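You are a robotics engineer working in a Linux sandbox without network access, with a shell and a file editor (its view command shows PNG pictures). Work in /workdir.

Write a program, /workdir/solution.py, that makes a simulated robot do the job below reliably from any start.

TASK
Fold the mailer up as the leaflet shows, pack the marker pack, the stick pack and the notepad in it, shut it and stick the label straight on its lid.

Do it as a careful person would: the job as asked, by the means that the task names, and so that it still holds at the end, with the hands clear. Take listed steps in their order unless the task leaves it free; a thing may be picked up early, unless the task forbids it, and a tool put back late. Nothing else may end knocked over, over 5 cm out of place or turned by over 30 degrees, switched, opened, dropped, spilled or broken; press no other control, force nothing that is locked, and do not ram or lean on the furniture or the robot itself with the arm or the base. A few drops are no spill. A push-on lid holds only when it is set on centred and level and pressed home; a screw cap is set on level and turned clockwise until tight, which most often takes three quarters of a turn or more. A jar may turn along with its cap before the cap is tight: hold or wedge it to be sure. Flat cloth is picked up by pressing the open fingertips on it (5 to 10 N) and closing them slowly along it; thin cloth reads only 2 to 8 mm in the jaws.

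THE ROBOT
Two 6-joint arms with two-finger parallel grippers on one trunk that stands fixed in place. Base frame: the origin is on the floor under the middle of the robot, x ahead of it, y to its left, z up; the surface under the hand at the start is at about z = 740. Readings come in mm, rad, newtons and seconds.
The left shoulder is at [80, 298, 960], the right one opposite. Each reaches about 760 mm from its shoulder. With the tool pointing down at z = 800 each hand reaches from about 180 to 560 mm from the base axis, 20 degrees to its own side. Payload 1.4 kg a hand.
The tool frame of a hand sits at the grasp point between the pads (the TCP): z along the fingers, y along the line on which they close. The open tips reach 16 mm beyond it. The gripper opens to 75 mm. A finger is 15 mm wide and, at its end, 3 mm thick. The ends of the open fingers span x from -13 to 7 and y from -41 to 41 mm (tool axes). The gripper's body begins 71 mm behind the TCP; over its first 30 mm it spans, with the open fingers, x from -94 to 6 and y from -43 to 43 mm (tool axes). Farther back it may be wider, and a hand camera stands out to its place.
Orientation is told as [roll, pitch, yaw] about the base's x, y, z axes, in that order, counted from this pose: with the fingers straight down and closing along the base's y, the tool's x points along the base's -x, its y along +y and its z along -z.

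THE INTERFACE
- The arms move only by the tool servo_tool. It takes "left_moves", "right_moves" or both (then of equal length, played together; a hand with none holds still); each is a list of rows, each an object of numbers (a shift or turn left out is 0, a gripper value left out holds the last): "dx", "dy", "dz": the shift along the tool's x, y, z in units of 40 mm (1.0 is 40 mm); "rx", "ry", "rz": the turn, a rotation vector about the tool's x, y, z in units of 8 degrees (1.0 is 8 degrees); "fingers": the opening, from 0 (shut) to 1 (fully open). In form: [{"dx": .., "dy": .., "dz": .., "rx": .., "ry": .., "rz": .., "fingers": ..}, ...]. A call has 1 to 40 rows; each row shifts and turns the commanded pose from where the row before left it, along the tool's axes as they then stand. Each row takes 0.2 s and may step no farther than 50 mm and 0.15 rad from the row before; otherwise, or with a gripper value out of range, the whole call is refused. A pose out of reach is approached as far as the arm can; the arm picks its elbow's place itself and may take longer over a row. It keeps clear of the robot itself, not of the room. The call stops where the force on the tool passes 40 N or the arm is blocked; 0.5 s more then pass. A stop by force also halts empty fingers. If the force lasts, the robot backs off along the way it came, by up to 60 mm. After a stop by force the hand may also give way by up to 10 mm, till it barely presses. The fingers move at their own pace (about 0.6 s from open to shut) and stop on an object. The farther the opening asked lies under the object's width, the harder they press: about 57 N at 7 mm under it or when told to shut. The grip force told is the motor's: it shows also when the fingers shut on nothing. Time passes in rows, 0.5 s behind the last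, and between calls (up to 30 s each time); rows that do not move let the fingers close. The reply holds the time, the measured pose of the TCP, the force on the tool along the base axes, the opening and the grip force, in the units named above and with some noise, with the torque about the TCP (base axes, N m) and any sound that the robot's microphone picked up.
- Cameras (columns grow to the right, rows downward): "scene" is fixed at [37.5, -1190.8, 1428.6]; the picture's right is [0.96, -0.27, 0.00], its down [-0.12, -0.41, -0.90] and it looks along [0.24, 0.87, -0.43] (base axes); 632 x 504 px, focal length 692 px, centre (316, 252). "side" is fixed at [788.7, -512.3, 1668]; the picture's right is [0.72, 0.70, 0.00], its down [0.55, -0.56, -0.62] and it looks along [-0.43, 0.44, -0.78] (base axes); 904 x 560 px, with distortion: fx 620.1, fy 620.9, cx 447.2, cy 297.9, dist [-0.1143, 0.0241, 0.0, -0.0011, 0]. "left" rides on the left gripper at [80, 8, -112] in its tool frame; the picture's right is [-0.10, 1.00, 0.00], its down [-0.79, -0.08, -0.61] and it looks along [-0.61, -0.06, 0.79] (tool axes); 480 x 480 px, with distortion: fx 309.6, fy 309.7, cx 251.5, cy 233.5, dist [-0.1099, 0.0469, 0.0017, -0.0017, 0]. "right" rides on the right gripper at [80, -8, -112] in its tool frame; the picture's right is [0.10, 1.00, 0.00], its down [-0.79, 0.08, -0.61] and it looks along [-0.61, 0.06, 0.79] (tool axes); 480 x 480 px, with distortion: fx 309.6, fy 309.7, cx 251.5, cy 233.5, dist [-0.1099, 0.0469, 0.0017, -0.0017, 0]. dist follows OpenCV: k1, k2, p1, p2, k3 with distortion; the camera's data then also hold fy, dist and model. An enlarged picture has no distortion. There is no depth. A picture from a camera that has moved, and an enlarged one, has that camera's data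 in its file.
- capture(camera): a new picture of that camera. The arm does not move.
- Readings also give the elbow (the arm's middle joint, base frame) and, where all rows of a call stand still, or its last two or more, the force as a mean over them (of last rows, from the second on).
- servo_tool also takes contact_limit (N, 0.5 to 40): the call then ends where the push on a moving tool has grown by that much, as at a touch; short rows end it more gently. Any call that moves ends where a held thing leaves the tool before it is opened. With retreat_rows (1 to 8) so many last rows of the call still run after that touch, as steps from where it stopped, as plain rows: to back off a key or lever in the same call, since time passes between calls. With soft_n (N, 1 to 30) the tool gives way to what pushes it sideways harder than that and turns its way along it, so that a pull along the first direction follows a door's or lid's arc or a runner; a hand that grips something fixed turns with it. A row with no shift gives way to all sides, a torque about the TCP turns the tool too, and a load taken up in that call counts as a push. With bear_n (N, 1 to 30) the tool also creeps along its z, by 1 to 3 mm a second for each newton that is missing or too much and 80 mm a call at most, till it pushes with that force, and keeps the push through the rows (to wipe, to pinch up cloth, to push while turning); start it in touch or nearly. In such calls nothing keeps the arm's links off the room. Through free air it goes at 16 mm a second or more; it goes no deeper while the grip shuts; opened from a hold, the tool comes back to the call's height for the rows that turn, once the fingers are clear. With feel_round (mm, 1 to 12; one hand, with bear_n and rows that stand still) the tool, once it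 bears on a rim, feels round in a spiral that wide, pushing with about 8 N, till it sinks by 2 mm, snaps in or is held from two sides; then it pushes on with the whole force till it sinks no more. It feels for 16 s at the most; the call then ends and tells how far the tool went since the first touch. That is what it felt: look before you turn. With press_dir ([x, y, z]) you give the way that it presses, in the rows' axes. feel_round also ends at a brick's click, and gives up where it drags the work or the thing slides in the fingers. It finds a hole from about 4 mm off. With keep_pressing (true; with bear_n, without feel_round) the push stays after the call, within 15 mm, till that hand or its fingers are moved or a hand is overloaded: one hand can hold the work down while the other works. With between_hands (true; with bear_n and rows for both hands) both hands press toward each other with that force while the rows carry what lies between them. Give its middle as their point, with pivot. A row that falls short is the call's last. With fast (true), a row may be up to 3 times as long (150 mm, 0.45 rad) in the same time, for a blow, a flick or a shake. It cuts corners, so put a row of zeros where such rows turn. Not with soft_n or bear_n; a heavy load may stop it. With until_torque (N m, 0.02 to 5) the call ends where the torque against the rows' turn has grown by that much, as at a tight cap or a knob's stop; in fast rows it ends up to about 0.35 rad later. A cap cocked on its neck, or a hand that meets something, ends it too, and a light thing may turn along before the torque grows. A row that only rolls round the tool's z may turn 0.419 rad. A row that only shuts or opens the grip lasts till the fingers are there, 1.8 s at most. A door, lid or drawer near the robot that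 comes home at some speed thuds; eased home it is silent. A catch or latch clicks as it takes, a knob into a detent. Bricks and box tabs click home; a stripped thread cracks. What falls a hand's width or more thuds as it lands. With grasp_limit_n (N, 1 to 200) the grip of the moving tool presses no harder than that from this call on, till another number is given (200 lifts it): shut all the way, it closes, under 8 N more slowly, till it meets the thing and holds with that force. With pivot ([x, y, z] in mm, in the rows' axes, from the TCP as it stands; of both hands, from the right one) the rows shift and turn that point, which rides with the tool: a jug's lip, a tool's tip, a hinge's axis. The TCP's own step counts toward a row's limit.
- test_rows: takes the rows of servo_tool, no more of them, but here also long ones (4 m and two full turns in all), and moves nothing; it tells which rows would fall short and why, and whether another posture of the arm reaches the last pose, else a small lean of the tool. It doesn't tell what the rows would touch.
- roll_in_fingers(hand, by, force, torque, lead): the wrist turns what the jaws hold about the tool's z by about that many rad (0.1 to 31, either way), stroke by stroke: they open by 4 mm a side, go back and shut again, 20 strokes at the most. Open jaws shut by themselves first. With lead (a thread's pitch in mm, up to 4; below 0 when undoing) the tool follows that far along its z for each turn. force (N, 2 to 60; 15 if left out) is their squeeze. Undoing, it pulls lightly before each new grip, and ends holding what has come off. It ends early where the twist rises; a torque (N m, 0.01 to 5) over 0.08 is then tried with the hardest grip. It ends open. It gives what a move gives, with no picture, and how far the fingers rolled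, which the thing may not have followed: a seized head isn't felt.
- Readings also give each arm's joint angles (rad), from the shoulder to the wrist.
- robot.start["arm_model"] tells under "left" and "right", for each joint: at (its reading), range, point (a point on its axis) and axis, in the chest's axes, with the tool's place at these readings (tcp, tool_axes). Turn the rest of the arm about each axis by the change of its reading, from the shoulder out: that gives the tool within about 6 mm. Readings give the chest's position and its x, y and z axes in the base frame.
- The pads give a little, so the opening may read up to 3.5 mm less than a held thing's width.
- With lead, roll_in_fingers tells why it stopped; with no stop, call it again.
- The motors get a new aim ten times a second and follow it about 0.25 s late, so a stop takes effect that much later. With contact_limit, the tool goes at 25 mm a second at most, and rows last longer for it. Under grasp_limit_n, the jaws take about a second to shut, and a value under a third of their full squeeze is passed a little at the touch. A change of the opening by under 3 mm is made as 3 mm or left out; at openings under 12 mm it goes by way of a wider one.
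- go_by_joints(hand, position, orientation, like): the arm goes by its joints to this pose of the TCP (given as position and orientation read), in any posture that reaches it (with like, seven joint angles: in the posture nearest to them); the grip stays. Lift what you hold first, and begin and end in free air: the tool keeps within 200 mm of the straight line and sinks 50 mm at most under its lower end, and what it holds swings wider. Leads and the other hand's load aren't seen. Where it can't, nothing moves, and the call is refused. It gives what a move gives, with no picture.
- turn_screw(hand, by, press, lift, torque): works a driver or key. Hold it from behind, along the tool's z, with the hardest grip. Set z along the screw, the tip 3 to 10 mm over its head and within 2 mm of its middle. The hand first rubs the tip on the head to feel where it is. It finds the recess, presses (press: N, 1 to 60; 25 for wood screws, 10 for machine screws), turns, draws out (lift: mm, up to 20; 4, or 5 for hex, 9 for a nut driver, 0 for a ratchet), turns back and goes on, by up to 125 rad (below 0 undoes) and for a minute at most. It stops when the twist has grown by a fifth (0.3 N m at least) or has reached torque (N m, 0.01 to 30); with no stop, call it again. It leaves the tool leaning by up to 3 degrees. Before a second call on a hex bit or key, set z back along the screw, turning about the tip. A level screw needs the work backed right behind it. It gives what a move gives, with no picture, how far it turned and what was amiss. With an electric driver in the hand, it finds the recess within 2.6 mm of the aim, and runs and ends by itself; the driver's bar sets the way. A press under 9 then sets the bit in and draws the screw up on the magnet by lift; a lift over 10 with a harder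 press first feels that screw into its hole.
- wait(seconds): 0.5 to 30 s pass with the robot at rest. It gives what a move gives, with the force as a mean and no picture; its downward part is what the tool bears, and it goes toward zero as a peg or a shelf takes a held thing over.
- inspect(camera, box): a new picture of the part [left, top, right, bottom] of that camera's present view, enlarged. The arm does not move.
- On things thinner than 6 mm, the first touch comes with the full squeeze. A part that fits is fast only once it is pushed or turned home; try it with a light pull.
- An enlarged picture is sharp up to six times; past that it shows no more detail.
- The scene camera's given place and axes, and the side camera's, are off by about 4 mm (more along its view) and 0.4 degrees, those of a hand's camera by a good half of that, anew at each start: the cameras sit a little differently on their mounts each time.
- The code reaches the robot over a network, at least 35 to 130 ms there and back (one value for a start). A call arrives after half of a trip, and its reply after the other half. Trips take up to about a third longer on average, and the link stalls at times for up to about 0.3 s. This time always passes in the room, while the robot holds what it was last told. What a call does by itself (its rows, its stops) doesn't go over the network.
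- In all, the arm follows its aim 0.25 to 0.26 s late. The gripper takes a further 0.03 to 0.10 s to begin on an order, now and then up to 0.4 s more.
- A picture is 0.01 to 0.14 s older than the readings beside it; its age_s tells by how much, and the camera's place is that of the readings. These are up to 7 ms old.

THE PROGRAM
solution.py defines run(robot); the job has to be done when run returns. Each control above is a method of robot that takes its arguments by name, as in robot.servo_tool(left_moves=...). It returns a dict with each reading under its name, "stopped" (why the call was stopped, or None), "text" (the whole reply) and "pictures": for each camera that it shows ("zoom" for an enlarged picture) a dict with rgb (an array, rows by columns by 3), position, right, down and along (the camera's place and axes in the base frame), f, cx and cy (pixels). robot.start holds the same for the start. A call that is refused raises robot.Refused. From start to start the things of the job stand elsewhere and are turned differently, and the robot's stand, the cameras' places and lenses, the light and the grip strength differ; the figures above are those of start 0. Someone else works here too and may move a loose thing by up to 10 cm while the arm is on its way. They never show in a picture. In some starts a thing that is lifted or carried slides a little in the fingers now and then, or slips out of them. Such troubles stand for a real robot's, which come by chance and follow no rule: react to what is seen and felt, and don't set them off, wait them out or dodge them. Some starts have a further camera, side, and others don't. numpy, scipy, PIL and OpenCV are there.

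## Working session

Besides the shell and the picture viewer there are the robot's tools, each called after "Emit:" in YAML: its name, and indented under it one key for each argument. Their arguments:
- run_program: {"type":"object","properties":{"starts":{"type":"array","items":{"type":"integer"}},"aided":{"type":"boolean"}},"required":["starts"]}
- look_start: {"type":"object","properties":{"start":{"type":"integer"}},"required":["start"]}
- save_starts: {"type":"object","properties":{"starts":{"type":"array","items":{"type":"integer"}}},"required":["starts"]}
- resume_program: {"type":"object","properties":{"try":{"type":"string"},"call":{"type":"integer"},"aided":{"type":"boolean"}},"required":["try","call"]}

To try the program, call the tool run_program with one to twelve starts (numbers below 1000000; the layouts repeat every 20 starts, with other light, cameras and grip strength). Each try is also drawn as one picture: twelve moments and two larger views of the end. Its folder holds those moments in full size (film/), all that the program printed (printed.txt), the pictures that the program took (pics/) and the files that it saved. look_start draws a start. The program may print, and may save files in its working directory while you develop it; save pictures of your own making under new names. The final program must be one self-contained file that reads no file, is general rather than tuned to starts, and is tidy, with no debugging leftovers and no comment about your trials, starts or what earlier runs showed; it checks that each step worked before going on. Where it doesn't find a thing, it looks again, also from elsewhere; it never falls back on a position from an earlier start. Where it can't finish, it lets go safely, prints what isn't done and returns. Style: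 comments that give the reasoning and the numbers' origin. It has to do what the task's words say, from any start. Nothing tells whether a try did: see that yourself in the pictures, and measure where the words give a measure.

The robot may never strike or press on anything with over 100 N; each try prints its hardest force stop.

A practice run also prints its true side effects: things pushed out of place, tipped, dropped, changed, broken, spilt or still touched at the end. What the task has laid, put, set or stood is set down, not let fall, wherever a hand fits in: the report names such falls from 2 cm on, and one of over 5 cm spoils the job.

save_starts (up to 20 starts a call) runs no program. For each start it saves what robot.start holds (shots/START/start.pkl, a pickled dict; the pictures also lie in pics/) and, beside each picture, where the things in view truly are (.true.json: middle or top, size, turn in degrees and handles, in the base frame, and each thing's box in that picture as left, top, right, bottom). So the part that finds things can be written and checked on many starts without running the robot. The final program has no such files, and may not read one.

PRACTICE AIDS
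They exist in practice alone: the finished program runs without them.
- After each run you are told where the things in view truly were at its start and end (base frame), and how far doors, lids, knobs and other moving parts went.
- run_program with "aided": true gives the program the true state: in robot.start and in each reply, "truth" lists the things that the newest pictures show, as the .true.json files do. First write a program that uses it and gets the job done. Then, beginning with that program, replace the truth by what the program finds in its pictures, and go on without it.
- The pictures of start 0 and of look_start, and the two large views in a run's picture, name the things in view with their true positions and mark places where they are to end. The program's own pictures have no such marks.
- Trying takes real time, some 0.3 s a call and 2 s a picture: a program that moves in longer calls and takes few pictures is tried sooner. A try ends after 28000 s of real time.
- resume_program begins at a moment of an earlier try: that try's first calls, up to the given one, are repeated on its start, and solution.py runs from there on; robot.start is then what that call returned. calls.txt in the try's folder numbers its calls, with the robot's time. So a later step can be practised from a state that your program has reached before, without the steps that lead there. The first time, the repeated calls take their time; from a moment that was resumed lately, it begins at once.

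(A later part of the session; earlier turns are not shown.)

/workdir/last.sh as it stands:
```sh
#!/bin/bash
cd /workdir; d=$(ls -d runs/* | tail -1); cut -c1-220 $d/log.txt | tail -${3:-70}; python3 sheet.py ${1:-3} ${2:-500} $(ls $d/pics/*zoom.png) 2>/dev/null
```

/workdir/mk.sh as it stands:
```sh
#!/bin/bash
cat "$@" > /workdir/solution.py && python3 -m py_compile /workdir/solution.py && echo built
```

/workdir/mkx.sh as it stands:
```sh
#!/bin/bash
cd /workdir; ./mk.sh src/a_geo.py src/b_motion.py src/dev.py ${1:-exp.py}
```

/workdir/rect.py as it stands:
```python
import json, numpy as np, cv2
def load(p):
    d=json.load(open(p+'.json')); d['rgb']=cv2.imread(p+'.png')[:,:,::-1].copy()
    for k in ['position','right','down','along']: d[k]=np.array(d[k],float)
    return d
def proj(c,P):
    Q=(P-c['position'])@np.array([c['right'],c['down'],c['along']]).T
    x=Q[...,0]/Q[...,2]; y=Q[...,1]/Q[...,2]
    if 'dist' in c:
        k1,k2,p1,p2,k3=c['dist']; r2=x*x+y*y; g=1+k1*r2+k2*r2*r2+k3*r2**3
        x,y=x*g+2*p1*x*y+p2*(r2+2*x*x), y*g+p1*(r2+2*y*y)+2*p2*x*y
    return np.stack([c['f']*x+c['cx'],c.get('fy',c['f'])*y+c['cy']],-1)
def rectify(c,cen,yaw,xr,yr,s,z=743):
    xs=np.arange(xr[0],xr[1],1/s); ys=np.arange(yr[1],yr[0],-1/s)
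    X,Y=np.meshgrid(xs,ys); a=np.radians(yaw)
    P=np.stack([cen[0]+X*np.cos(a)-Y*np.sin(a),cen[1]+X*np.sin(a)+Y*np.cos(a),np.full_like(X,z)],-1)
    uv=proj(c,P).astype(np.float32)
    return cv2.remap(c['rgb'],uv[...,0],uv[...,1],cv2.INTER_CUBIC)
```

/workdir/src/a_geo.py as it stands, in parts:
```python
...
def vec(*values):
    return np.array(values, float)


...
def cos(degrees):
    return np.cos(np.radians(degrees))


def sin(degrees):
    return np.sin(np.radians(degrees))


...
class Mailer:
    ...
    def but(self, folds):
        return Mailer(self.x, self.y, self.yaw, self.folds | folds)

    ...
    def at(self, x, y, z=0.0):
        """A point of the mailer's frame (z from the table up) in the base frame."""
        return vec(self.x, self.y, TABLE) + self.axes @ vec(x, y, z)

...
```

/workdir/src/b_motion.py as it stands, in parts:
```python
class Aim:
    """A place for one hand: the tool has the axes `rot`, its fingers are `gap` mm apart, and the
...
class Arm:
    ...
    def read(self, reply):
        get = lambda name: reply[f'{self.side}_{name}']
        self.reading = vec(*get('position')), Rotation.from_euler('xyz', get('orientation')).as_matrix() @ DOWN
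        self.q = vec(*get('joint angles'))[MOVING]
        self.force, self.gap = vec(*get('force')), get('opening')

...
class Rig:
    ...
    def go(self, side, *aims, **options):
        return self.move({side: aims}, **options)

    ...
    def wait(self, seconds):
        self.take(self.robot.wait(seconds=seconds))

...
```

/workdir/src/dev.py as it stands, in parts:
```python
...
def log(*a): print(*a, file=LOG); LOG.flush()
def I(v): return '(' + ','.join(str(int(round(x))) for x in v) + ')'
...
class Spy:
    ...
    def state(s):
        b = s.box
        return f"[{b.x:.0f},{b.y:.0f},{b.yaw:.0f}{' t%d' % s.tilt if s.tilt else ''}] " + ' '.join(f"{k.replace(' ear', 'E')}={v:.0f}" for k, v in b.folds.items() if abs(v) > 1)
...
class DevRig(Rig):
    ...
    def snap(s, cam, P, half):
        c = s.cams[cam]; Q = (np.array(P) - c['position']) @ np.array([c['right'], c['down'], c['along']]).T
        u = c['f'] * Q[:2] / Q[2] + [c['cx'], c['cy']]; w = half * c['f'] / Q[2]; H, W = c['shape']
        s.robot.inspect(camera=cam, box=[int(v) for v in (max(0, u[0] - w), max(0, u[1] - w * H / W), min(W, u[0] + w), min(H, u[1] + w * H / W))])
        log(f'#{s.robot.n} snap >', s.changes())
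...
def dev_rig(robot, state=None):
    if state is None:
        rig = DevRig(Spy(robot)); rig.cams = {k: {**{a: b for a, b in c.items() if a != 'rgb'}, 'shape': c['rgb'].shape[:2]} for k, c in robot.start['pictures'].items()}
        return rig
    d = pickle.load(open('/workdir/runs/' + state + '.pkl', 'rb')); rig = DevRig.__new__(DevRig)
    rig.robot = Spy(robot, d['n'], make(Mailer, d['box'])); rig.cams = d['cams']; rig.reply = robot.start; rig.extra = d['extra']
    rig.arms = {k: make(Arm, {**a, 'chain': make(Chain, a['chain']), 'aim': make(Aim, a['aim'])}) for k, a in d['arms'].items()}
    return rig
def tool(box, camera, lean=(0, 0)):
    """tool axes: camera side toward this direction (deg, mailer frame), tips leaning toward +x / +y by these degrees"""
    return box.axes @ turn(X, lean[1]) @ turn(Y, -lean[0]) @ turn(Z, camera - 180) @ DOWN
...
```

View /workdir/runs/023_start19/film.png

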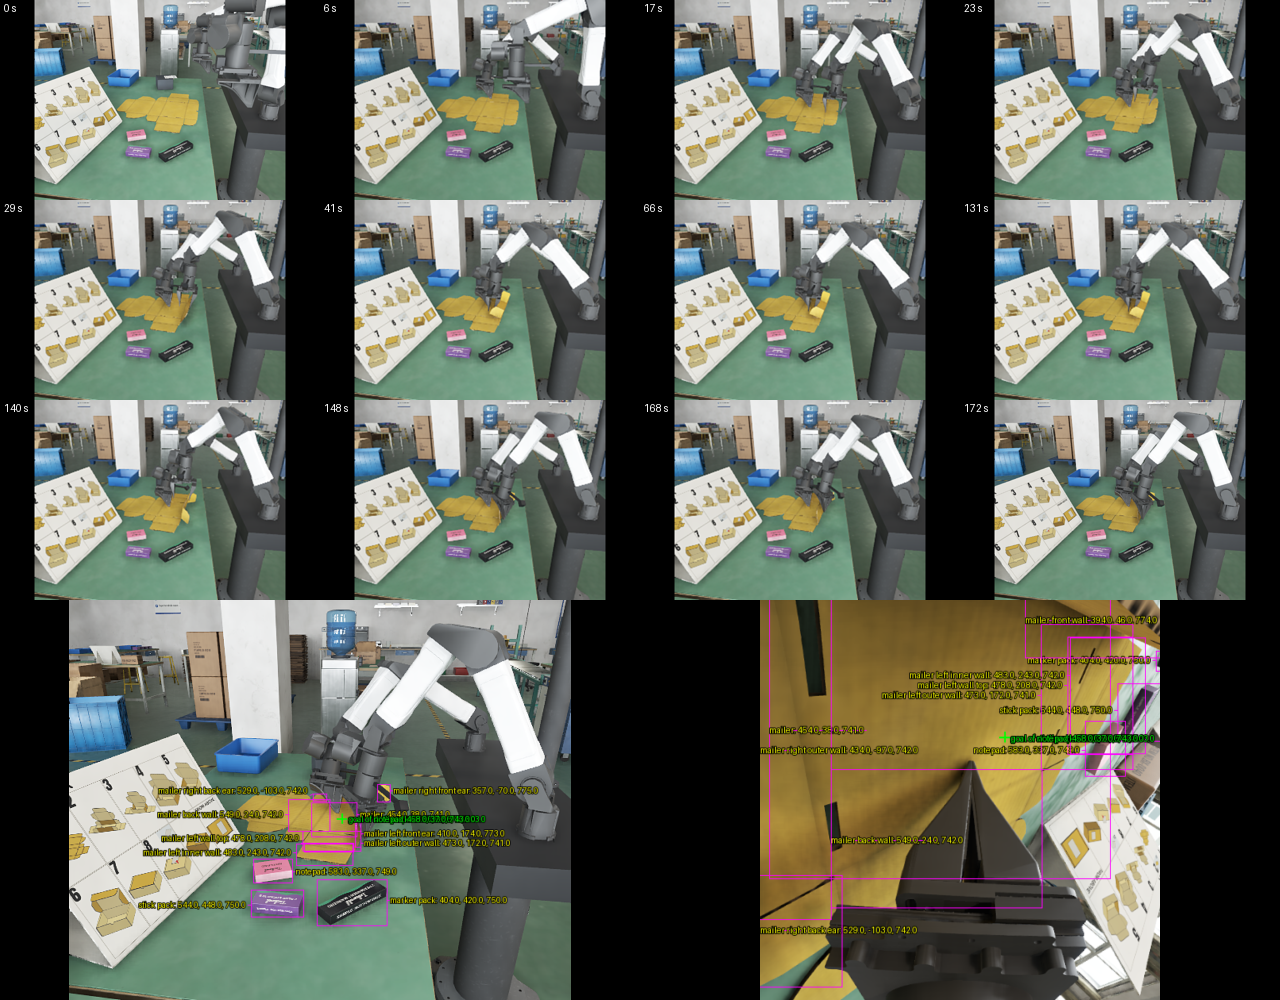

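```bash
cd /workdir && sed -n '/^def run/,$p' runs/022_start19/solution.py; cut -c1-200 runs/022_start19/log.txt; cat sheet.py
```

```text
def run(robot):
    rig=dev_rig(robot); T=rig.robot.box; L,R='left','right'
    m=T.but({}); ax=m.axes; z0=0
    rig.go(L,Aim([300,300,915],DOWN,75))
    Rl=tool(m,180,(0,6))
    def arc(a,r=64,P=0,t=0,gap=75,x=-25):
        return Aim(m.at(x,-64.5-r*cos(a),z0+r*sin(a)),Rl,gap,-1,ax@vec(0,P*cos(a)+t*sin(a),-P*sin(a)+t*cos(a)))
    H=best_hold(rig,R,m,[(22,30)],[arc(0,P=15,t=-6),arc(30,P=13,t=4),arc(48,P=10,t=4)],push=ax@vec(0,-9,-26),show=1).but(push=0*Z)
    rig.go(R,*rig.swing(R,H.but(60*Z))); H=rig.touch(R,H.but(2*Z),force=8).but(-Z); rig.go(R,H.but(push=-26*Z))
    A=arc(0,74).but(40*Z); rig.go(L,*rig.swing(L,A))
    z0=rig.touch(L,A.but(-39*Z),force=7).at[2]-TABLE
    rig.go(L,arc(0,P=8,t=-7),step=8)
    rig.move({L:arc(0,P=15,t=-6),R:H.but(push=ax@vec(0,-10,-26))},step=10)
    rig.go(L,arc(0,P=14),arc(15,P=14,t=4),step=10)
    rig.move({L:[arc(30,P=13,t=4),arc(48,P=10,t=4)],R:[H.but(push=ax@vec(0,-10,-26)),H.but(push=ax@vec(0,-7,-26))]},step=10)
    rig.snap('scene',m.at(0,-30,60),220)
    rig.move({L:[arc(40,70),arc(15,80)],R:H.but(push=-26*Z)},step=20)
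    rig.save('a',H=vars(H),z0=z0)
    if T.folds['front']<10: return
    m=T.but({}); x=-70
    rig.go(L,arc(0,85,x=x).but(8*Z),step=20)
    a0=T.folds['front']
    rig.go(L,arc(a0-6,66,x=x),arc(a0-6,62,P=5,x=x),step=10)
    rig.go(L,*[arc(a,60,P=P,t=4,x=x,gap=50) for a,P in((30,6),(45,4),(60,1))],step=10)
    rig.go(L,*[arc(a,50,t=4,x=x,gap=25) for a in(70,85,100,120)],step=15)
    rig.go(L,*[arc(a,50,t=4,x=x,gap=25) for a in(140,160,172)],step=15)
    rig.snap('side',m.at(0,-30,60),220)
    for hold in (0,5,20,60):
        if hold: rig.go(L,*[arc(a,50,t=4,x=x,gap=25) for a in(90,105,120,140,160,172)],step=20)
        for k in range(1+hold//31): hold and rig.wait(min(hold,30))
        rig.go(L,*[arc(a,50,x=x,gap=25) for a in(150,120,90,65)],step=25,tag=f'held {hold}')
    rig.snap('side',m.at(0,-30,60),220)
    rig.save('b',H=vars(H),z0=z0)
#1  l(-250,-162,176) e(-2,-3,1) F(-1,-1,0) o75    > at=(441,41,-94,0)
hold 25 (22, 30) 48 180 270
#2  r(26,28,59) e(4,-2,-4) F(2,-4,1) o0    > 
#7 touch right 9.1
#8  r(25,27,2) e(2,-3,-6) F(-3,0,20) o0    > at=(441,42,-94,0)
#9  l(-24,-141,42) e(0,-3,2) F(-2,-3,1) o75    > 
#12 touch left 1.9
#13  l(-24,-124,2) e(1,5,0) F(-3,-10,4) o75    > at=(442,41,-94,0)
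#14  l(-25,-122,3) e(0,7,1) F(5,-9,4) o75 r(23,22,1) e(1,-7,-8) F(-4,11,22) o0    > 
#15  l(-25,-120,16) e(-1,10,-2) F(-1,-12,-4) o75    > at=(445,40,-95,0) front=11
#16  l(-18,-80,48) e(6,32,-1) F(0,1,-1) o75 r(23,21,0) e(2,-6,-8) F(0,3,25) o0    > front=13
#17 snap > 
#18  l(-27,-147,23) e(-4,-1,0) F(2,3,-1) o75 r(24,23,1) e(3,-3,-7) F(1,-1,25) o0    > 
=== saved a at call 18: [445,40,-95] front=13
#19  l(-74,-152,10) e(-4,-2,0) F(2,3,-2) o75    > 
#20  l(-69,-123,11) e(1,3,2) F(-1,-7,2) o75    > 
#21  l(-68,-96,56) e(-1,6,2) F(-2,-8,-1) o50    > at=(450,39,-97,0) front=58
#22  l(-70,-48,48) e(-1,0,3) F(-3,-7,5) o25    > at=(451,39,-97,0) front=108
#23  l(-71,-32,23) e(-2,-8,14) F(3,-3,29) o25    > front=144 frontE+=-18 frontE-=-18
#24 snap > front=145 frontE+=-19 frontE-=-19
#25 held 0 l(-68,-98,47) e(-1,-4,0) F(1,3,-1) o25    > front=73 frontE+=-9 frontE-=-9
#26  l(-67,-24,24) e(3,0,15) F(4,-3,29) o25    > front=149 frontE+=-31 frontE-=-31
#28 held 5 l(-69,-92,46) e(-1,3,-1) F(1,4,-1) o25    > front=82 frontE+=-42 frontE-=-42
#29  l(-66,-17,19) e(4,6,10) F(1,-2,19) o25    > front=160 frontE+=-76 frontE-=-76
#31 held 20 l(-69,-91,49) e(-1,3,1) F(1,4,0) o25    > front=83 frontE+=-44 frontE-=-44
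#32  l(-67,-18,19) e(2,5,10) F(1,-3,19) o25    > front=161 frontE+=-76 frontE-=-76
#35 held 60 l(-69,-91,48) e(-3,3,1) F(1,4,0) o25    > at=(451,40,-97,0) front=83 frontE+=-44 frontE-=-44
#36 snap > 
=== saved b at call 36: [451,40,-97] front=83 frontE+=-44 frontE-=-44
import sys,glob
from PIL import Image, ImageDraw
def sheet(files,cols,w,out='v/a.png'):
    ims=[Image.open(f).convert('RGB') if isinstance(f,str) else Image.fromarray(f) for f in files]
    h=max(int(w*i.size[1]/i.size[0]) for i in ims)
    W=Image.new('RGB',(cols*w,-(-len(ims)//cols)*h))
    for k,i in enumerate(ims):
        j=i.resize((w,int(w*i.size[1]/i.size[0])),Image.LANCZOS)
        ImageDraw.Draw(j).text((3,3),files[k].split('/')[-1][:-4] if isinstance(files[k],str) else str(k),fill=(255,0,0))
        W.paste(j,((k%cols)*w,(k//cols)*h))
    W.save(out)
if __name__=='__main__': sheet(sys.argv[3:],int(sys.argv[1]),int(sys.argv[2]))
```

```bash
cd /workdir && cat > exp.py <<'E'
def run(robot):
    rig=dev_rig(robot,'022_start19/state_a'); T=rig.robot.box; L,R='left','right'
    m=T.but({}); ax=m.axes; z0=rig.extra['z0']; x=-70
    Rl=tool(m,180,(0,6))
    def arc(a,r=64,P=0,t=0,gap=75,x=-70):
        return Aim(m.at(x,-64.5-r*cos(a),z0+r*sin(a)),Rl,gap,-1,ax@vec(0,P*cos(a)+t*sin(a),-P*sin(a)+t*cos(a)))
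    rig.verbose=False
    rig.go(L,arc(0,85,x=x).but(8*Z),step=20)
    a0=T.folds['front']
    rig.go(L,arc(a0-6,66,x=x),arc(a0-6,62,P=5,x=x),step=10)
    rig.go(L,*[arc(a,60,P=P,t=4,x=x,gap=50) for a,P in((30,6),(45,4),(60,1))],step=10)
    rig.snap('side',m.at(0,-30,60),220)
    m=T.but({}); ax=m.axes
    def cycle(top,hold,n=1):
        for i in range(n):
            rig.go(L,*[arc(a,50,t=3,gap=25) for a in range(60,top+1,15)],step=20)
            a=T.folds['front']; F=rig.arms[L].force@ax
            h=hold
            while h>0: rig.wait(min(h,30)); h-=30
            a2=T.folds['front']; F2=rig.arms[L].force@ax
            rig.go(L,*[arc(a,56,gap=25) for a in range(top-15,44,-15)],arc(35,75,gap=25),step=25)
            r0=T.folds['front']
        rig.wait(10)
        log(f'top {top} hold {hold} x{n}: at {a} {I(F)} -> {a2} {I(F2)}; rest {r0} -> {T.folds["front"]}', rig.robot.state())
    for hold,n in ((0,1),(3,1),(10,1),(30,1),(90,1),(0,5)): cycle(90,hold,n)
    for hold,n in ((0,1),(3,1),(30,1)): cycle(120,hold,n)
    rig.snap('side',m.at(0,-30,60),220)
E
./mkx.sh
```

```text
built
```

Emit:
resume_program:
  try: "022_start19"
  call: 18
  aided: true

```text
start 19: the program ran to its end; ended at 332 s after 48 calls; force stops 0; side effects: wj mailer is still touched; picture: runs/024_start19/film.png
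truly, at the start (base frame, mm): mailer middle [441.0, 41.0, 741.0], turned -94.0 degrees; marker pack middle [404.0, 420.0, 750.0], turned 45.0 degrees; mailer inside top [445.0, 41.0, 743.0], turned -94.0 degrees; stick pack middle [544.0, 448.0, 750.0], turned 0.0 degrees; notepad middle [583.0, 337.0, 749.0], turned 23.0 degrees; label middle [503.0, -336.0, 815.0], turned -74.0 degrees; mailer right front ear middle [337.0, -81.0, 741.0], turned to -0.0 degrees (shut 90.0, open 0.0); mailer front wall middle [345.0, 48.0, 741.0], turned to 0.0 degrees (shut 90.0, open 0.0); mailer right outer wall middle [432.0, -95.0, 741.0], turned to 0.0 degrees (shut 90.0, open 0.0); mailer right wall top middle [429.0, -131.0, 741.0], turned to 0.0 degrees (shut 90.0, open 0.0); mailer right inner wall middle [427.0, -166.0, 741.0], turned to 0.0 degrees (shut 90.0, open 0.0); mailer left front ear middle [355.0, 176.0, 741.0], turned to -0.0 degrees (shut 90.0, open 0.0); mailer right back ear middle [527.0, -94.0, 741.0], turned to 0.0 degrees (shut 90.0, open 0.0); mailer back wall middle [538.0, 34.0, 741.0], turned to -0.0 degrees (shut 90.0, open 0.0); mailer left outer wall middle [451.0, 177.0, 741.0], turned to 0.0 degrees (shut 90.0, open 0.0); mailer left wall top middle [453.0, 212.0, 741.0], turned to 0.0 degrees (shut 90.0, open 0.0)
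truly, at the end (base frame, mm): mailer middle [450.0, 39.0, 741.0], turned -97.0 degrees; marker pack middle [404.0, 420.0, 750.0], turned 45.0 degrees; mailer inside top [454.0, 39.0, 743.0], turned -97.0 degrees; stick pack middle [544.0, 448.0, 750.0], turned 0.0 degrees; notepad middle [583.0, 337.0, 749.0], turned 23.0 degrees; label middle [503.0, -336.0, 815.0], turned -74.0 degrees; mailer left front ear middle [376.0, 178.0, 759.0], turned to 0.0 degrees (shut 90.0, open 0.0); mailer back wall middle [546.0, 28.0, 742.0], turned to 0.0 degrees (shut 90.0, open 0.0); mailer front wall middle [360.0, 50.0, 760.0], turned to 34.5 degrees (shut 90.0, open 0.0); mailer right outer wall middle [434.0, -96.0, 742.0], turned to 0.1 degrees (shut 90.0, open 0.0); mailer right back ear middle [529.0, -100.0, 742.0], turned to 0.1 degrees (shut 90.0, open 0.0); mailer left outer wall middle [466.0, 175.0, 742.0], turned to 0.1 degrees (shut 90.0, open 0.0); mailer right wall top middle [429.0, -131.0, 742.0], turned to 0.0 degrees (shut 90.0, open 0.0); mailer right front ear middle [345.0, -78.0, 759.0], turned to 0.0 degrees (shut 90.0, open 0.0); mailer left wall top middle [470.0, 210.0, 742.0], turned to -0.0 degrees (shut 90.0, open 0.0); mailer lid middle [640.0, 17.0, 742.0], turned to -0.0 degrees (shut 90.0, open 0.0)
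truly, parts that move: mailer right front ear turns from 90 (shut) to 0 (open) degrees: -0 at the start, -0 to -0 on the way, 0 at the end; mailer front wall turns from 90 (shut) to 0 (open) degrees: 0 at the start, 0 to 85 on the way, 34.5 at the end; mailer right outer wall turns from 90 (shut) to 0 (open) degrees: 0 at the start, 0 to 0.1 on the way, 0.1 at the end; mailer right wall top turns from 90 (shut) to 0 (open) degrees: 0 at the start, 0 to 0 on the way, 0 at the end; mailer right inner wall turns from 90 (shut) to 0 (open) degrees: 0 at the start, 0 to 0 on the way, -0 at the end; mailer left front ear turns from 90 (shut) to 0 (open) degrees: -0 at the start, -0 to -0 on the way, 0 at the end; mailer right back ear turns from 90 (shut) to 0 (open) degrees: 0 at the start, 0 to 0.1 on the way, 0.1 at the end; mailer back wall turns from 90 (shut) to 0 (open) degrees: -0 at the start, -0 to -0 on the way, 0 at the end
```

```bash
cd /workdir && ./last.sh
```

```text
#22 snap > at=(450,39,-97,0) front=58
top 90 hold 0 x1: at 85.0 (-1,-8,3) -> 85.0 (-1,-8,3); rest 40.1 -> 40.1 [450,39,-97] front=40
top 90 hold 3 x1: at 39.0 (-1,-4,0) -> 39.0 (-1,-4,0); rest 36.0 -> 36.0 [450,39,-97] front=36
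top 90 hold 10 x1: at 36.0 (-2,-4,1) -> 36.0 (-2,-2,1); rest 36.0 -> 36.0 [450,39,-97] front=36
top 90 hold 30 x1: at 36.0 (-2,-4,1) -> 36.0 (-1,-1,1); rest 36.0 -> 36.0 [450,39,-97] front=36
top 90 hold 90 x1: at 36.0 (-2,-3,1) -> 36.0 (-1,0,0); rest 34.5 -> 34.5 [450,39,-97] front=34
top 90 hold 0 x5: at 34.5 (-1,-4,-1) -> 34.5 (-1,-4,-1); rest 34.5 -> 34.5 [450,39,-97] front=34
top 120 hold 0 x1: at 34.5 (-1,-4,2) -> 34.5 (-1,-4,2); rest 34.5 -> 34.5 [450,39,-97] front=34
top 120 hold 3 x1: at 34.5 (-2,-3,1) -> 34.5 (-2,-3,1); rest 34.5 -> 34.5 [450,39,-97] front=34
top 120 hold 30 x1: at 34.5 (-2,-4,1) -> 34.5 (-1,-1,0); rest 34.5 -> 34.5 [450,39,-97] front=34
#66 snap > front=34
```

```bash
cd /workdir && python3 - <<'E'
s=open('exp.py').read()
s=s.replace("rig.go(L,*[arc(a,50,t=3,gap=25) for a in range(60,top+1,15)],step=20)","rig.go(L,*[arc(a,52,t=3,gap=25) for a in range(45,top+1,15)],step=20)")
s=s.replace("rig.go(L,*[arc(a,56,gap=25) for a in range(top-15,44,-15)],arc(35,75,gap=25),step=25)","rig.go(L,*[arc(a,52,gap=25) for a in range(top-15,44,-15)],arc(25,60,gap=25),step=25)")
open('exp.py','w').write(s)
E
./mkx.sh
```

```text
built
```

Emit:
resume_program:
  try: "022_start19"
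  call: 18
  aided: true

```text
start 19: the program ran to its end; ended at 335 s after 48 calls; force stops 0; side effects: wj mailer is still touched; wj mailer front is still touched; picture: runs/025_start19/film.png
truly, at the start (base frame, mm): mailer middle [441.0, 41.0, 741.0], turned -94.0 degrees; marker pack middle [404.0, 420.0, 750.0], turned 45.0 degrees; mailer inside top [445.0, 41.0, 743.0], turned -94.0 degrees; stick pack middle [544.0, 448.0, 750.0], turned 0.0 degrees; notepad middle [583.0, 337.0, 749.0], turned 23.0 degrees; label middle [503.0, -336.0, 815.0], turned -74.0 degrees; mailer right front ear middle [337.0, -81.0, 741.0], turned to -0.0 degrees (shut 90.0, open 0.0); mailer front wall middle [345.0, 48.0, 741.0], turned to 0.0 degrees (shut 90.0, open 0.0); mailer right outer wall middle [432.0, -95.0, 741.0], turned to 0.0 degrees (shut 90.0, open 0.0); mailer right wall top middle [429.0, -131.0, 741.0], turned to 0.0 degrees (shut 90.0, open 0.0); mailer right inner wall middle [427.0, -166.0, 741.0], turned to 0.0 degrees (shut 90.0, open 0.0); mailer left front ear middle [355.0, 176.0, 741.0], turned to -0.0 degrees (shut 90.0, open 0.0); mailer right back ear middle [527.0, -94.0, 741.0], turned to 0.0 degrees (shut 90.0, open 0.0); mailer back wall middle [538.0, 34.0, 741.0], turned to -0.0 degrees (shut 90.0, open 0.0); mailer left outer wall middle [451.0, 177.0, 741.0], turned to 0.0 degrees (shut 90.0, open 0.0); mailer left wall top middle [453.0, 212.0, 741.0], turned to 0.0 degrees (shut 90.0, open 0.0)
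truly, at the end (base frame, mm): mailer middle [451.0, 40.0, 741.0], turned -97.0 degrees; marker pack middle [404.0, 420.0, 750.0], turned 45.0 degrees; mailer inside top [455.0, 39.0, 743.0], turned -97.0 degrees; stick pack middle [544.0, 448.0, 750.0], turned 0.0 degrees; notepad middle [583.0, 337.0, 749.0], turned 23.0 degrees; label middle [503.0, -336.0, 815.0], turned -74.0 degrees; mailer left front ear middle [379.0, 179.0, 760.0], turned to 0.0 degrees (shut 90.0, open 0.0); mailer back wall middle [547.0, 27.0, 742.0], turned to 0.0 degrees (shut 90.0, open 0.0); mailer front wall middle [362.0, 51.0, 760.0], turned to 36.0 degrees (shut 90.0, open 0.0); mailer right outer wall middle [434.0, -95.0, 742.0], turned to 0.1 degrees (shut 90.0, open 0.0); mailer right back ear middle [529.0, -100.0, 742.0], turned to 0.1 degrees (shut 90.0, open 0.0); mailer left outer wall middle [469.0, 175.0, 742.0], turned to 0.1 degrees (shut 90.0, open 0.0); mailer right wall top middle [429.0, -131.0, 742.0], turned to 0.0 degrees (shut 90.0, open 0.0); mailer left wall top middle [473.0, 210.0, 742.0], turned to -0.0 degrees (shut 90.0, open 0.0); mailer right front ear middle [346.0, -76.0, 760.0], turned to 0.0 degrees (shut 90.0, open 0.0); mailer lid middle [641.0, 15.0, 742.0], turned to -0.0 degrees (shut 90.0, open 0.0)
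truly, parts that move: mailer right front ear turns from 90 (shut) to 0 (open) degrees: -0 at the start, -0 to -0 on the way, 0 at the end; mailer front wall turns from 90 (shut) to 0 (open) degrees: 0 at the start, 0 to 121 on the way, 36 at the end; mailer right outer wall turns from 90 (shut) to 0 (open) degrees: 0 at the start, 0 to 0.1 on the way, 0.1 at the end; mailer right wall top turns from 90 (shut) to 0 (open) degrees: 0 at the start, 0 to 0 on the way, 0 at the end; mailer right inner wall turns from 90 (shut) to 0 (open) degrees: 0 at the start, 0 to 0 on the way, 0 at the end; mailer left front ear turns from 90 (shut) to 0 (open) degrees: -0 at the start, -0 to -0 on the way, 0 at the end; mailer right back ear turns from 90 (shut) to 0 (open) degrees: 0 at the start, 0 to 0.1 on the way, 0.1 at the end; mailer back wall turns from 90 (shut) to 0 (open) degrees: -0 at the start, -0 to -0 on the way, 0 at the end
```

```bash
cd /workdir && ./last.sh
```

```text
#22 snap > at=(450,39,-97,0) front=58
top 90 hold 0 x1: at 77.3 (-1,-8,4) -> 77.3 (-1,-8,4); rest 32.1 -> 32.1 [450,39,-97] front=32
top 90 hold 3 x1: at 86.5 (-1,-8,1) -> 87.1 (-1,-7,2); rest 35.0 -> 35.5 [450,39,-97] front=36
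top 90 hold 10 x1: at 88.3 (-2,-7,-1) -> 88.3 (-2,-5,0); rest 36.4 -> 37.0 [450,39,-97] front=37
top 90 hold 30 x1: at 89.2 (-2,-6,-1) -> 89.2 (0,-3,1); rest 35.0 -> 35.1 [451,39,-97] front=35
top 90 hold 90 x1: at 89.9 (-1,-7,-1) -> 88.4 (-1,-2,-2); rest 35.6 -> 36.0 [451,40,-97] front=36
top 90 hold 0 x5: at 88.6 (0,-6,-2) -> 88.6 (0,-6,-2); rest 34.3 -> 33.7 [451,40,-97] front=34
top 120 hold 0 x1: at 116.5 (-1,-6,4) -> 116.5 (-1,-6,4); rest 34.0 -> 34.1 [451,40,-97] front=34
top 120 hold 3 x1: at 118.0 (-1,-6,3) -> 118.4 (1,-3,4); rest 34.7 -> 34.8 [451,40,-97] front=35
top 120 hold 30 x1: at 120.2 (0,-7,3) -> 121.0 (0,-2,2); rest 36.0 -> 36.0 [451,40,-97] front=36
#66 snap > at=(451,40,-97,0) front=36
```

```bash
cd /workdir && python3 - <<'E'
s=open('exp.py').read()
s=s.replace("gap=25","gap=70")
s=s.replace("for hold,n in ((0,1),(3,1),(30,1)): cycle(120,hold,n)","for hold,n in ((0,1),(3,1),(30,1),(90,1),(0,4)): cycle(120,hold,n)")
open('exp.py','w').write(s)
E
./mkx.sh
```

```text
built
```

Emit:
resume_program:
  try: "022_start19"
  call: 18
  aided: true

```text
start 19: the program ran to its end; ended at 467 s after 63 calls; force stops 0; side effects: wj mailer is still touched; picture: runs/026_start19/film.png
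truly, at the start (base frame, mm): mailer middle [441.0, 41.0, 741.0], turned -94.0 degrees; marker pack middle [404.0, 420.0, 750.0], turned 45.0 degrees; mailer inside top [445.0, 41.0, 743.0], turned -94.0 degrees; stick pack middle [544.0, 448.0, 750.0], turned 0.0 degrees; notepad middle [583.0, 337.0, 749.0], turned 23.0 degrees; label middle [503.0, -336.0, 815.0], turned -74.0 degrees; mailer right front ear middle [337.0, -81.0, 741.0], turned to -0.0 degrees (shut 90.0, open 0.0); mailer front wall middle [345.0, 48.0, 741.0], turned to 0.0 degrees (shut 90.0, open 0.0); mailer right outer wall middle [432.0, -95.0, 741.0], turned to 0.0 degrees (shut 90.0, open 0.0); mailer right wall top middle [429.0, -131.0, 741.0], turned to 0.0 degrees (shut 90.0, open 0.0); mailer right inner wall middle [427.0, -166.0, 741.0], turned to 0.0 degrees (shut 90.0, open 0.0); mailer left front ear middle [355.0, 176.0, 741.0], turned to -0.0 degrees (shut 90.0, open 0.0); mailer right back ear middle [527.0, -94.0, 741.0], turned to 0.0 degrees (shut 90.0, open 0.0); mailer back wall middle [538.0, 34.0, 741.0], turned to -0.0 degrees (shut 90.0, open 0.0); mailer left outer wall middle [451.0, 177.0, 741.0], turned to 0.0 degrees (shut 90.0, open 0.0); mailer left wall top middle [453.0, 212.0, 741.0], turned to 0.0 degrees (shut 90.0, open 0.0)
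truly, at the end (base frame, mm): mailer middle [450.0, 40.0, 741.0], turned -97.0 degrees; marker pack middle [404.0, 420.0, 750.0], turned 45.0 degrees; mailer inside top [454.0, 39.0, 743.0], turned -97.0 degrees; stick pack middle [544.0, 448.0, 750.0], turned 0.0 degrees; notepad middle [583.0, 337.0, 749.0], turned 23.0 degrees; label middle [503.0, -336.0, 815.0], turned -74.0 degrees; mailer left front ear middle [372.0, 178.0, 752.0], turned to -0.0 degrees (shut 90.0, open 0.0); mailer back wall middle [546.0, 28.0, 741.0], turned to 0.0 degrees (shut 90.0, open 0.0); mailer front wall middle [356.0, 51.0, 752.0], turned to 19.5 degrees (shut 90.0, open 0.0); mailer right outer wall middle [434.0, -96.0, 742.0], turned to 0.0 degrees (shut 90.0, open 0.0); mailer left outer wall middle [466.0, 175.0, 742.0], turned to 0.1 degrees (shut 90.0, open 0.0); mailer right back ear middle [529.0, -100.0, 742.0], turned to 0.1 degrees (shut 90.0, open 0.0); mailer left wall top middle [470.0, 210.0, 742.0], turned to -0.0 degrees (shut 90.0, open 0.0); mailer right wall top middle [429.0, -131.0, 742.0], turned to -0.0 degrees (shut 90.0, open 0.0); mailer right front ear middle [342.0, -77.0, 752.0], turned to 0.0 degrees (shut 90.0, open 0.0); mailer left inner wall middle [474.0, 245.0, 742.0], turned to -0.0 degrees (shut 90.0, open 0.0)
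truly, parts that move: mailer right front ear turns from 90 (shut) to 0 (open) degrees: -0 at the start, -0 to -0 on the way, 0 at the end; mailer front wall turns from 90 (shut) to 0 (open) degrees: 0 at the start, 0 to 58.2 on the way, 19.5 at the end; mailer right outer wall turns from 90 (shut) to 0 (open) degrees: 0 at the start, 0 to 0.1 on the way, 0 at the end; mailer right wall top turns from 90 (shut) to 0 (open) degrees: 0 at the start, 0 to 0 on the way, -0 at the end; mailer right inner wall turns from 90 (shut) to 0 (open) degrees: 0 at the start, 0 to 0 on the way, 0 at the end; mailer left front ear turns from 90 (shut) to 0 (open) degrees: -0 at the start, -0 to -0 on the way, -0 at the end; mailer right back ear turns from 90 (shut) to 0 (open) degrees: 0 at the start, 0 to 0.1 on the way, 0.1 at the end; mailer back wall turns from 90 (shut) to 0 (open) degrees: -0 at the start, -0 to -0 on the way, 0 at the end
```

```bash
cd /workdir && ./last.sh
```

```text
#22 snap > at=(450,39,-97,0) front=58
top 90 hold 0 x1: at 25.3 (-2,-4,1) -> 25.3 (-2,-4,1); rest 20.3 -> 20.2 [450,39,-97] front=20
top 90 hold 3 x1: at 20.2 (-1,-4,0) -> 20.2 (1,0,0); rest 20.2 -> 20.2 [450,39,-97] front=20
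top 90 hold 10 x1: at 20.2 (-2,-4,1) -> 20.2 (-1,-2,2); rest 20.2 -> 20.2 [450,39,-97] front=20
top 90 hold 30 x1: at 20.2 (-2,-4,1) -> 20.2 (-1,-1,1); rest 20.2 -> 20.2 [450,39,-97] front=20
top 90 hold 90 x1: at 20.2 (-2,-3,1) -> 20.2 (0,-1,0); rest 20.2 -> 20.0 [450,39,-97] front=20
top 90 hold 0 x5: at 20.0 (-2,-4,1) -> 20.0 (-2,-4,1); rest 20.0 -> 19.8 [450,39,-97] front=20
top 120 hold 0 x1: at 19.8 (-2,-5,0) -> 19.8 (-2,-5,0); rest 19.8 -> 19.8 [450,39,-97] front=20
top 120 hold 3 x1: at 19.8 (-2,-4,2) -> 19.8 (-2,-3,1); rest 19.8 -> 19.8 [450,39,-97] front=20
top 120 hold 30 x1: at 19.8 (-2,-5,1) -> 19.8 (0,-1,0); rest 19.7 -> 19.5 [450,39,-97] front=20
top 120 hold 90 x1: at 19.5 (-2,-5,0) -> 19.5 (0,0,0); rest 19.5 -> 19.5 [450,40,-97] front=20
top 120 hold 0 x4: at 19.5 (-1,-5,0) -> 19.5 (-1,-5,0); rest 19.5 -> 19.5 [450,40,-97] front=20
#81 snap > at=(450,40,-97,0) front=20
```

```bash
cd /workdir && cat > exp.py <<'E'
def run(robot):
    rig=dev_rig(robot,'022_start19/state_a'); T=rig.robot.box; L,R='left','right'
    m=T.but({}); ax=m.axes; z0=rig.extra['z0']; x=-70
    Rl=tool(m,180,(0,6))
    def arc(a,r=64,P=0,t=0,gap=75,x=-70,low=10):
        return Aim(m.at(x,-64.5-r*cos(a),z0+r*sin(a)-low),Rl,gap,-1,ax@vec(0,P*cos(a)+t*sin(a),-P*sin(a)+t*cos(a)))
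    def at(y,z,F=0): return Aim(m.at(x,y,z),Rl,75,-1,ax@vec(0,F,0))
    rig.verbose=False
    rig.go(L,at(-150,12),step=20)
    a0=T.folds['front']
    rig.go(L,arc(a0,68),arc(a0,64,P=5),step=10)
    rig.go(L,*[arc(a,64,P=P,t=4) for a,P in((30,6),(45,4),(60,1))],step=10)
    rig.snap('side',m.at(0,-30,60),220)
    m=T.but({}); ax=m.axes
    def cycle(top,hold,n=1):
        for i in range(n):
            rig.go(L,*[arc(a,64,t=3,P=2,low=12) for a in range(45,76,15)],at(-64.5-45*cos(top),45*sin(top),3),step=20)
            a=T.folds['front']; F=rig.arms[L].force@ax
            h=hold
            while h>0: rig.wait(min(h,30)); h-=30
            a2=T.folds['front']; F2=rig.arms[L].force@ax
            rig.go(L,at(-100,35),at(-135,20),step=25)
            r0=T.folds['front']
        rig.wait(10)
        log(f'top {top} hold {hold} x{n}: at {a} {I(F)} -> {a2} {I(F2)}; rest {r0} -> {T.folds["front"]}', rig.robot.state())
    for hold,n in ((0,1),(3,1),(10,1),(30,1),(90,1),(0,5)): cycle(90,hold,n)
    for hold,n in ((0,1),(3,1),(30,1),(90,1),(0,4)): cycle(120,hold,n)
    rig.snap('side',m.at(0,-30,60),220)
E
./mkx.sh
```

```text
built
```

Emit:
resume_program:
  try: "022_start19"
  call: 18
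  aided: true

```text
start 19: the program ran to its end; ended at 465 s after 63 calls; force stops 0; side effects: wj mailer is still touched; picture: runs/027_start19/film.png
truly, at the start (base frame, mm): mailer middle [441.0, 41.0, 741.0], turned -94.0 degrees; marker pack middle [404.0, 420.0, 750.0], turned 45.0 degrees; mailer inside top [445.0, 41.0, 743.0], turned -94.0 degrees; stick pack middle [544.0, 448.0, 750.0], turned 0.0 degrees; notepad middle [583.0, 337.0, 749.0], turned 23.0 degrees; label middle [503.0, -336.0, 815.0], turned -74.0 degrees; mailer right front ear middle [337.0, -81.0, 741.0], turned to -0.0 degrees (shut 90.0, open 0.0); mailer front wall middle [345.0, 48.0, 741.0], turned to 0.0 degrees (shut 90.0, open 0.0); mailer right outer wall middle [432.0, -95.0, 741.0], turned to 0.0 degrees (shut 90.0, open 0.0); mailer right wall top middle [429.0, -131.0, 741.0], turned to 0.0 degrees (shut 90.0, open 0.0); mailer right inner wall middle [427.0, -166.0, 741.0], turned to 0.0 degrees (shut 90.0, open 0.0); mailer left front ear middle [355.0, 176.0, 741.0], turned to -0.0 degrees (shut 90.0, open 0.0); mailer right back ear middle [527.0, -94.0, 741.0], turned to 0.0 degrees (shut 90.0, open 0.0); mailer back wall middle [538.0, 34.0, 741.0], turned to -0.0 degrees (shut 90.0, open 0.0); mailer left outer wall middle [451.0, 177.0, 741.0], turned to 0.0 degrees (shut 90.0, open 0.0); mailer left wall top middle [453.0, 212.0, 741.0], turned to 0.0 degrees (shut 90.0, open 0.0)
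truly, at the end (base frame, mm): mailer middle [449.0, 41.0, 741.0], turned -97.0 degrees; marker pack middle [404.0, 420.0, 750.0], turned 45.0 degrees; mailer inside top [453.0, 40.0, 743.0], turned -97.0 degrees; stick pack middle [544.0, 448.0, 750.0], turned 0.0 degrees; notepad middle [583.0, 337.0, 749.0], turned 23.0 degrees; label middle [503.0, -336.0, 815.0], turned -74.0 degrees; mailer left front ear middle [390.0, 177.0, 771.0], turned to 0.0 degrees (shut 90.0, open 0.0); mailer back wall middle [545.0, 29.0, 741.0], turned to 0.0 degrees (shut 90.0, open 0.0); mailer front wall middle [375.0, 50.0, 772.0], turned to 69.8 degrees (shut 90.0, open 0.0); mailer right outer wall middle [433.0, -94.0, 741.0], turned to 0.0 degrees (shut 90.0, open 0.0); mailer right back ear middle [528.0, -98.0, 742.0], turned to 0.0 degrees (shut 90.0, open 0.0); mailer left outer wall middle [465.0, 176.0, 742.0], turned to 0.0 degrees (shut 90.0, open 0.0); mailer right front ear middle [360.0, -78.0, 771.0], turned to 0.0 degrees (shut 90.0, open 0.0); mailer right wall top middle [429.0, -130.0, 742.0], turned to 0.0 degrees (shut 90.0, open 0.0); mailer left wall top middle [469.0, 211.0, 742.0], turned to -0.0 degrees (shut 90.0, open 0.0); mailer lid middle [639.0, 18.0, 741.0], turned to -0.0 degrees (shut 90.0, open 0.0)
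truly, parts that move: mailer right front ear turns from 90 (shut) to 0 (open) degrees: -0 at the start, -0 to -0 on the way, 0 at the end; mailer front wall turns from 90 (shut) to 0 (open) degrees: 0 at the start, 0 to 122 on the way, 69.8 at the end; mailer right outer wall turns from 90 (shut) to 0 (open) degrees: 0 at the start, 0 to 0.1 on the way, 0 at the end; mailer right wall top turns from 90 (shut) to 0 (open) degrees: 0 at the start, 0 to 0 on the way, 0 at the end; mailer right inner wall turns from 90 (shut) to 0 (open) degrees: 0 at the start, 0 to 0 on the way, 0 at the end; mailer left front ear turns from 90 (shut) to 0 (open) degrees: -0 at the start, -0 to -0 on the way, 0 at the end; mailer right back ear turns from 90 (shut) to 0 (open) degrees: 0 at the start, 0 to 0 on the way, 0 at the end; mailer back wall turns from 90 (shut) to 0 (open) degrees: -0 at the start, -0 to -0 on the way, 0 at the end
```

```bash
cd /workdir && ./last.sh
```

```text
#22 snap > at=(448,40,-96,0) front=55
top 90 hold 0 x1: at 77.2 (-1,-8,6) -> 77.2 (-1,-8,6); rest 36.1 -> 36.1 [448,40,-96] front=36
top 90 hold 3 x1: at 85.1 (-2,-7,2) -> 85.7 (-1,-7,3); rest 46.4 -> 46.4 [448,40,-96] front=46
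top 90 hold 10 x1: at 88.3 (-1,-7,2) -> 88.2 (2,-6,2); rest 50.6 -> 50.6 [448,40,-96] front=51
top 90 hold 30 x1: at 88.3 (0,-8,2) -> 87.7 (2,-3,2); rest 50.9 -> 50.9 [448,40,-96] front=51
top 90 hold 90 x1: at 89.7 (-1,-7,2) -> 88.5 (0,-3,2); rest 51.7 -> 51.7 [449,40,-97] front=52
top 90 hold 0 x5: at 88.2 (0,-7,3) -> 88.2 (0,-7,3); rest 51.7 -> 51.7 [449,40,-97] front=52
top 120 hold 0 x1: at 114.7 (-1,-8,3) -> 114.7 (-1,-8,3); rest 56.1 -> 56.1 [449,40,-97] front=56
top 120 hold 3 x1: at 117.2 (-1,-7,4) -> 117.4 (1,-6,3); rest 65.9 -> 65.9 [449,40,-97] front=66
top 120 hold 30 x1: at 121.3 (-2,-6,3) -> 122.0 (1,-2,4); rest 72.0 -> 72.0 [449,40,-97] front=72
top 120 hold 90 x1: at 120.7 (0,-7,1) -> 121.1 (2,-2,4); rest 70.6 -> 70.6 [449,41,-97] front=71
top 120 hold 0 x4: at 121.2 (-1,-6,2) -> 121.2 (-1,-6,2); rest 69.8 -> 69.8 [449,41,-97] front=70
#81 snap > at=(449,41,-97,0) front=70
```

```bash
cd /workdir
cat lay.py; python3 lay.py; ls runs/002_start8/pics/*zoom.png runs/003_start3/pics/*zoom.png
```

```text
import pickle,json,glob,numpy as np,cv2
from rect import load,proj
tiles=[]
half=[(0,-128.8),(135,-125),(160.5,-111.5),(160.5,-66),(242,-60),(242,60),(160.5,66),(160.5,111.5),(135,124.5),(100,129),(116,143),(148.3,185.5),(148.3,228),(92.5,247.5),(87.7,303),(68,313)]
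out=np.array(half+[(-x,y) for x,y in half[::-1]])
s=0.3
for n in range(20):
    T={}; cams=[]
    for f in glob.glob(f'shots/{n}/pics/*.true.json'):
        for t in json.load(open(f))['things']: T[t['name']]=t
    f=glob.glob(f'shots/{n}/pics/*side.png')[0][:-4]; c=load(f)
    xs=np.arange(1000,-20,-1/s); ys=np.arange(650,-650,-1/s); Yg,Xg=np.meshgrid(ys,xs)
    uv=proj(c,np.stack([Xg,Yg,np.full_like(Xg,740)],-1)).astype(np.float32)
    im=cv2.remap(c['rgb'],uv[...,0],uv[...,1],cv2.INTER_LINEAR)[:,:,::-1].copy()
    px=lambda P:np.int32(np.c_[(650-P[:,1])*s,(1000-P[:,0])*s])
    def put(P,t,col):
        a=np.radians(t['yaw']); R=np.array([[np.cos(a),-np.sin(a)],[np.sin(a),np.cos(a)]]); cv2.polylines(im,[px(P@R.T+t['centre'][:2])],True,col,1)
    put(out,T['mailer'],(0,0,255))
    for k in('marker pack','stick pack','notepad','label'):
        if k in T: w,h=T[k]['size'][:2]; put(np.array([[-w,-h],[w,-h],[w,h],[-w,h]])/2,T[k],(255,0,255))
    for y in(300,-300): cv2.circle(im,tuple(px(np.array([[60,y]]))[0]),int(530*s),(255,255,255),1)
    m=T['mailer']; cv2.putText(im,f"{n}: {m['centre'][0]:.0f},{m['centre'][1]:.0f},{m['yaw']:.0f}",(3,14),0,.5,(0,255,255),2)
    tiles.append(im)
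cv2.imwrite('v/a.png',np.vstack([np.hstack(tiles[i:i+5]) for i in range(0,20,5)]))
runs/002_start8/pics/001_zoom.png
runs/002_start8/pics/002_zoom.png
runs/002_start8/pics/003_zoom.png
runs/002_start8/pics/004_zoom.png
runs/002_start8/pics/005_zoom.png
runs/002_start8/pics/006_zoom.png
runs/003_start3/pics/001_zoom.png
runs/003_start3/pics/002_zoom.png
runs/003_start3/pics/003_zoom.png
runs/003_start3/pics/004_zoom.png
runs/003_start3/pics/005_zoom.png
runs/003_start3/pics/006_zoom.png
runs/003_start3/pics/007_zoom.png
```

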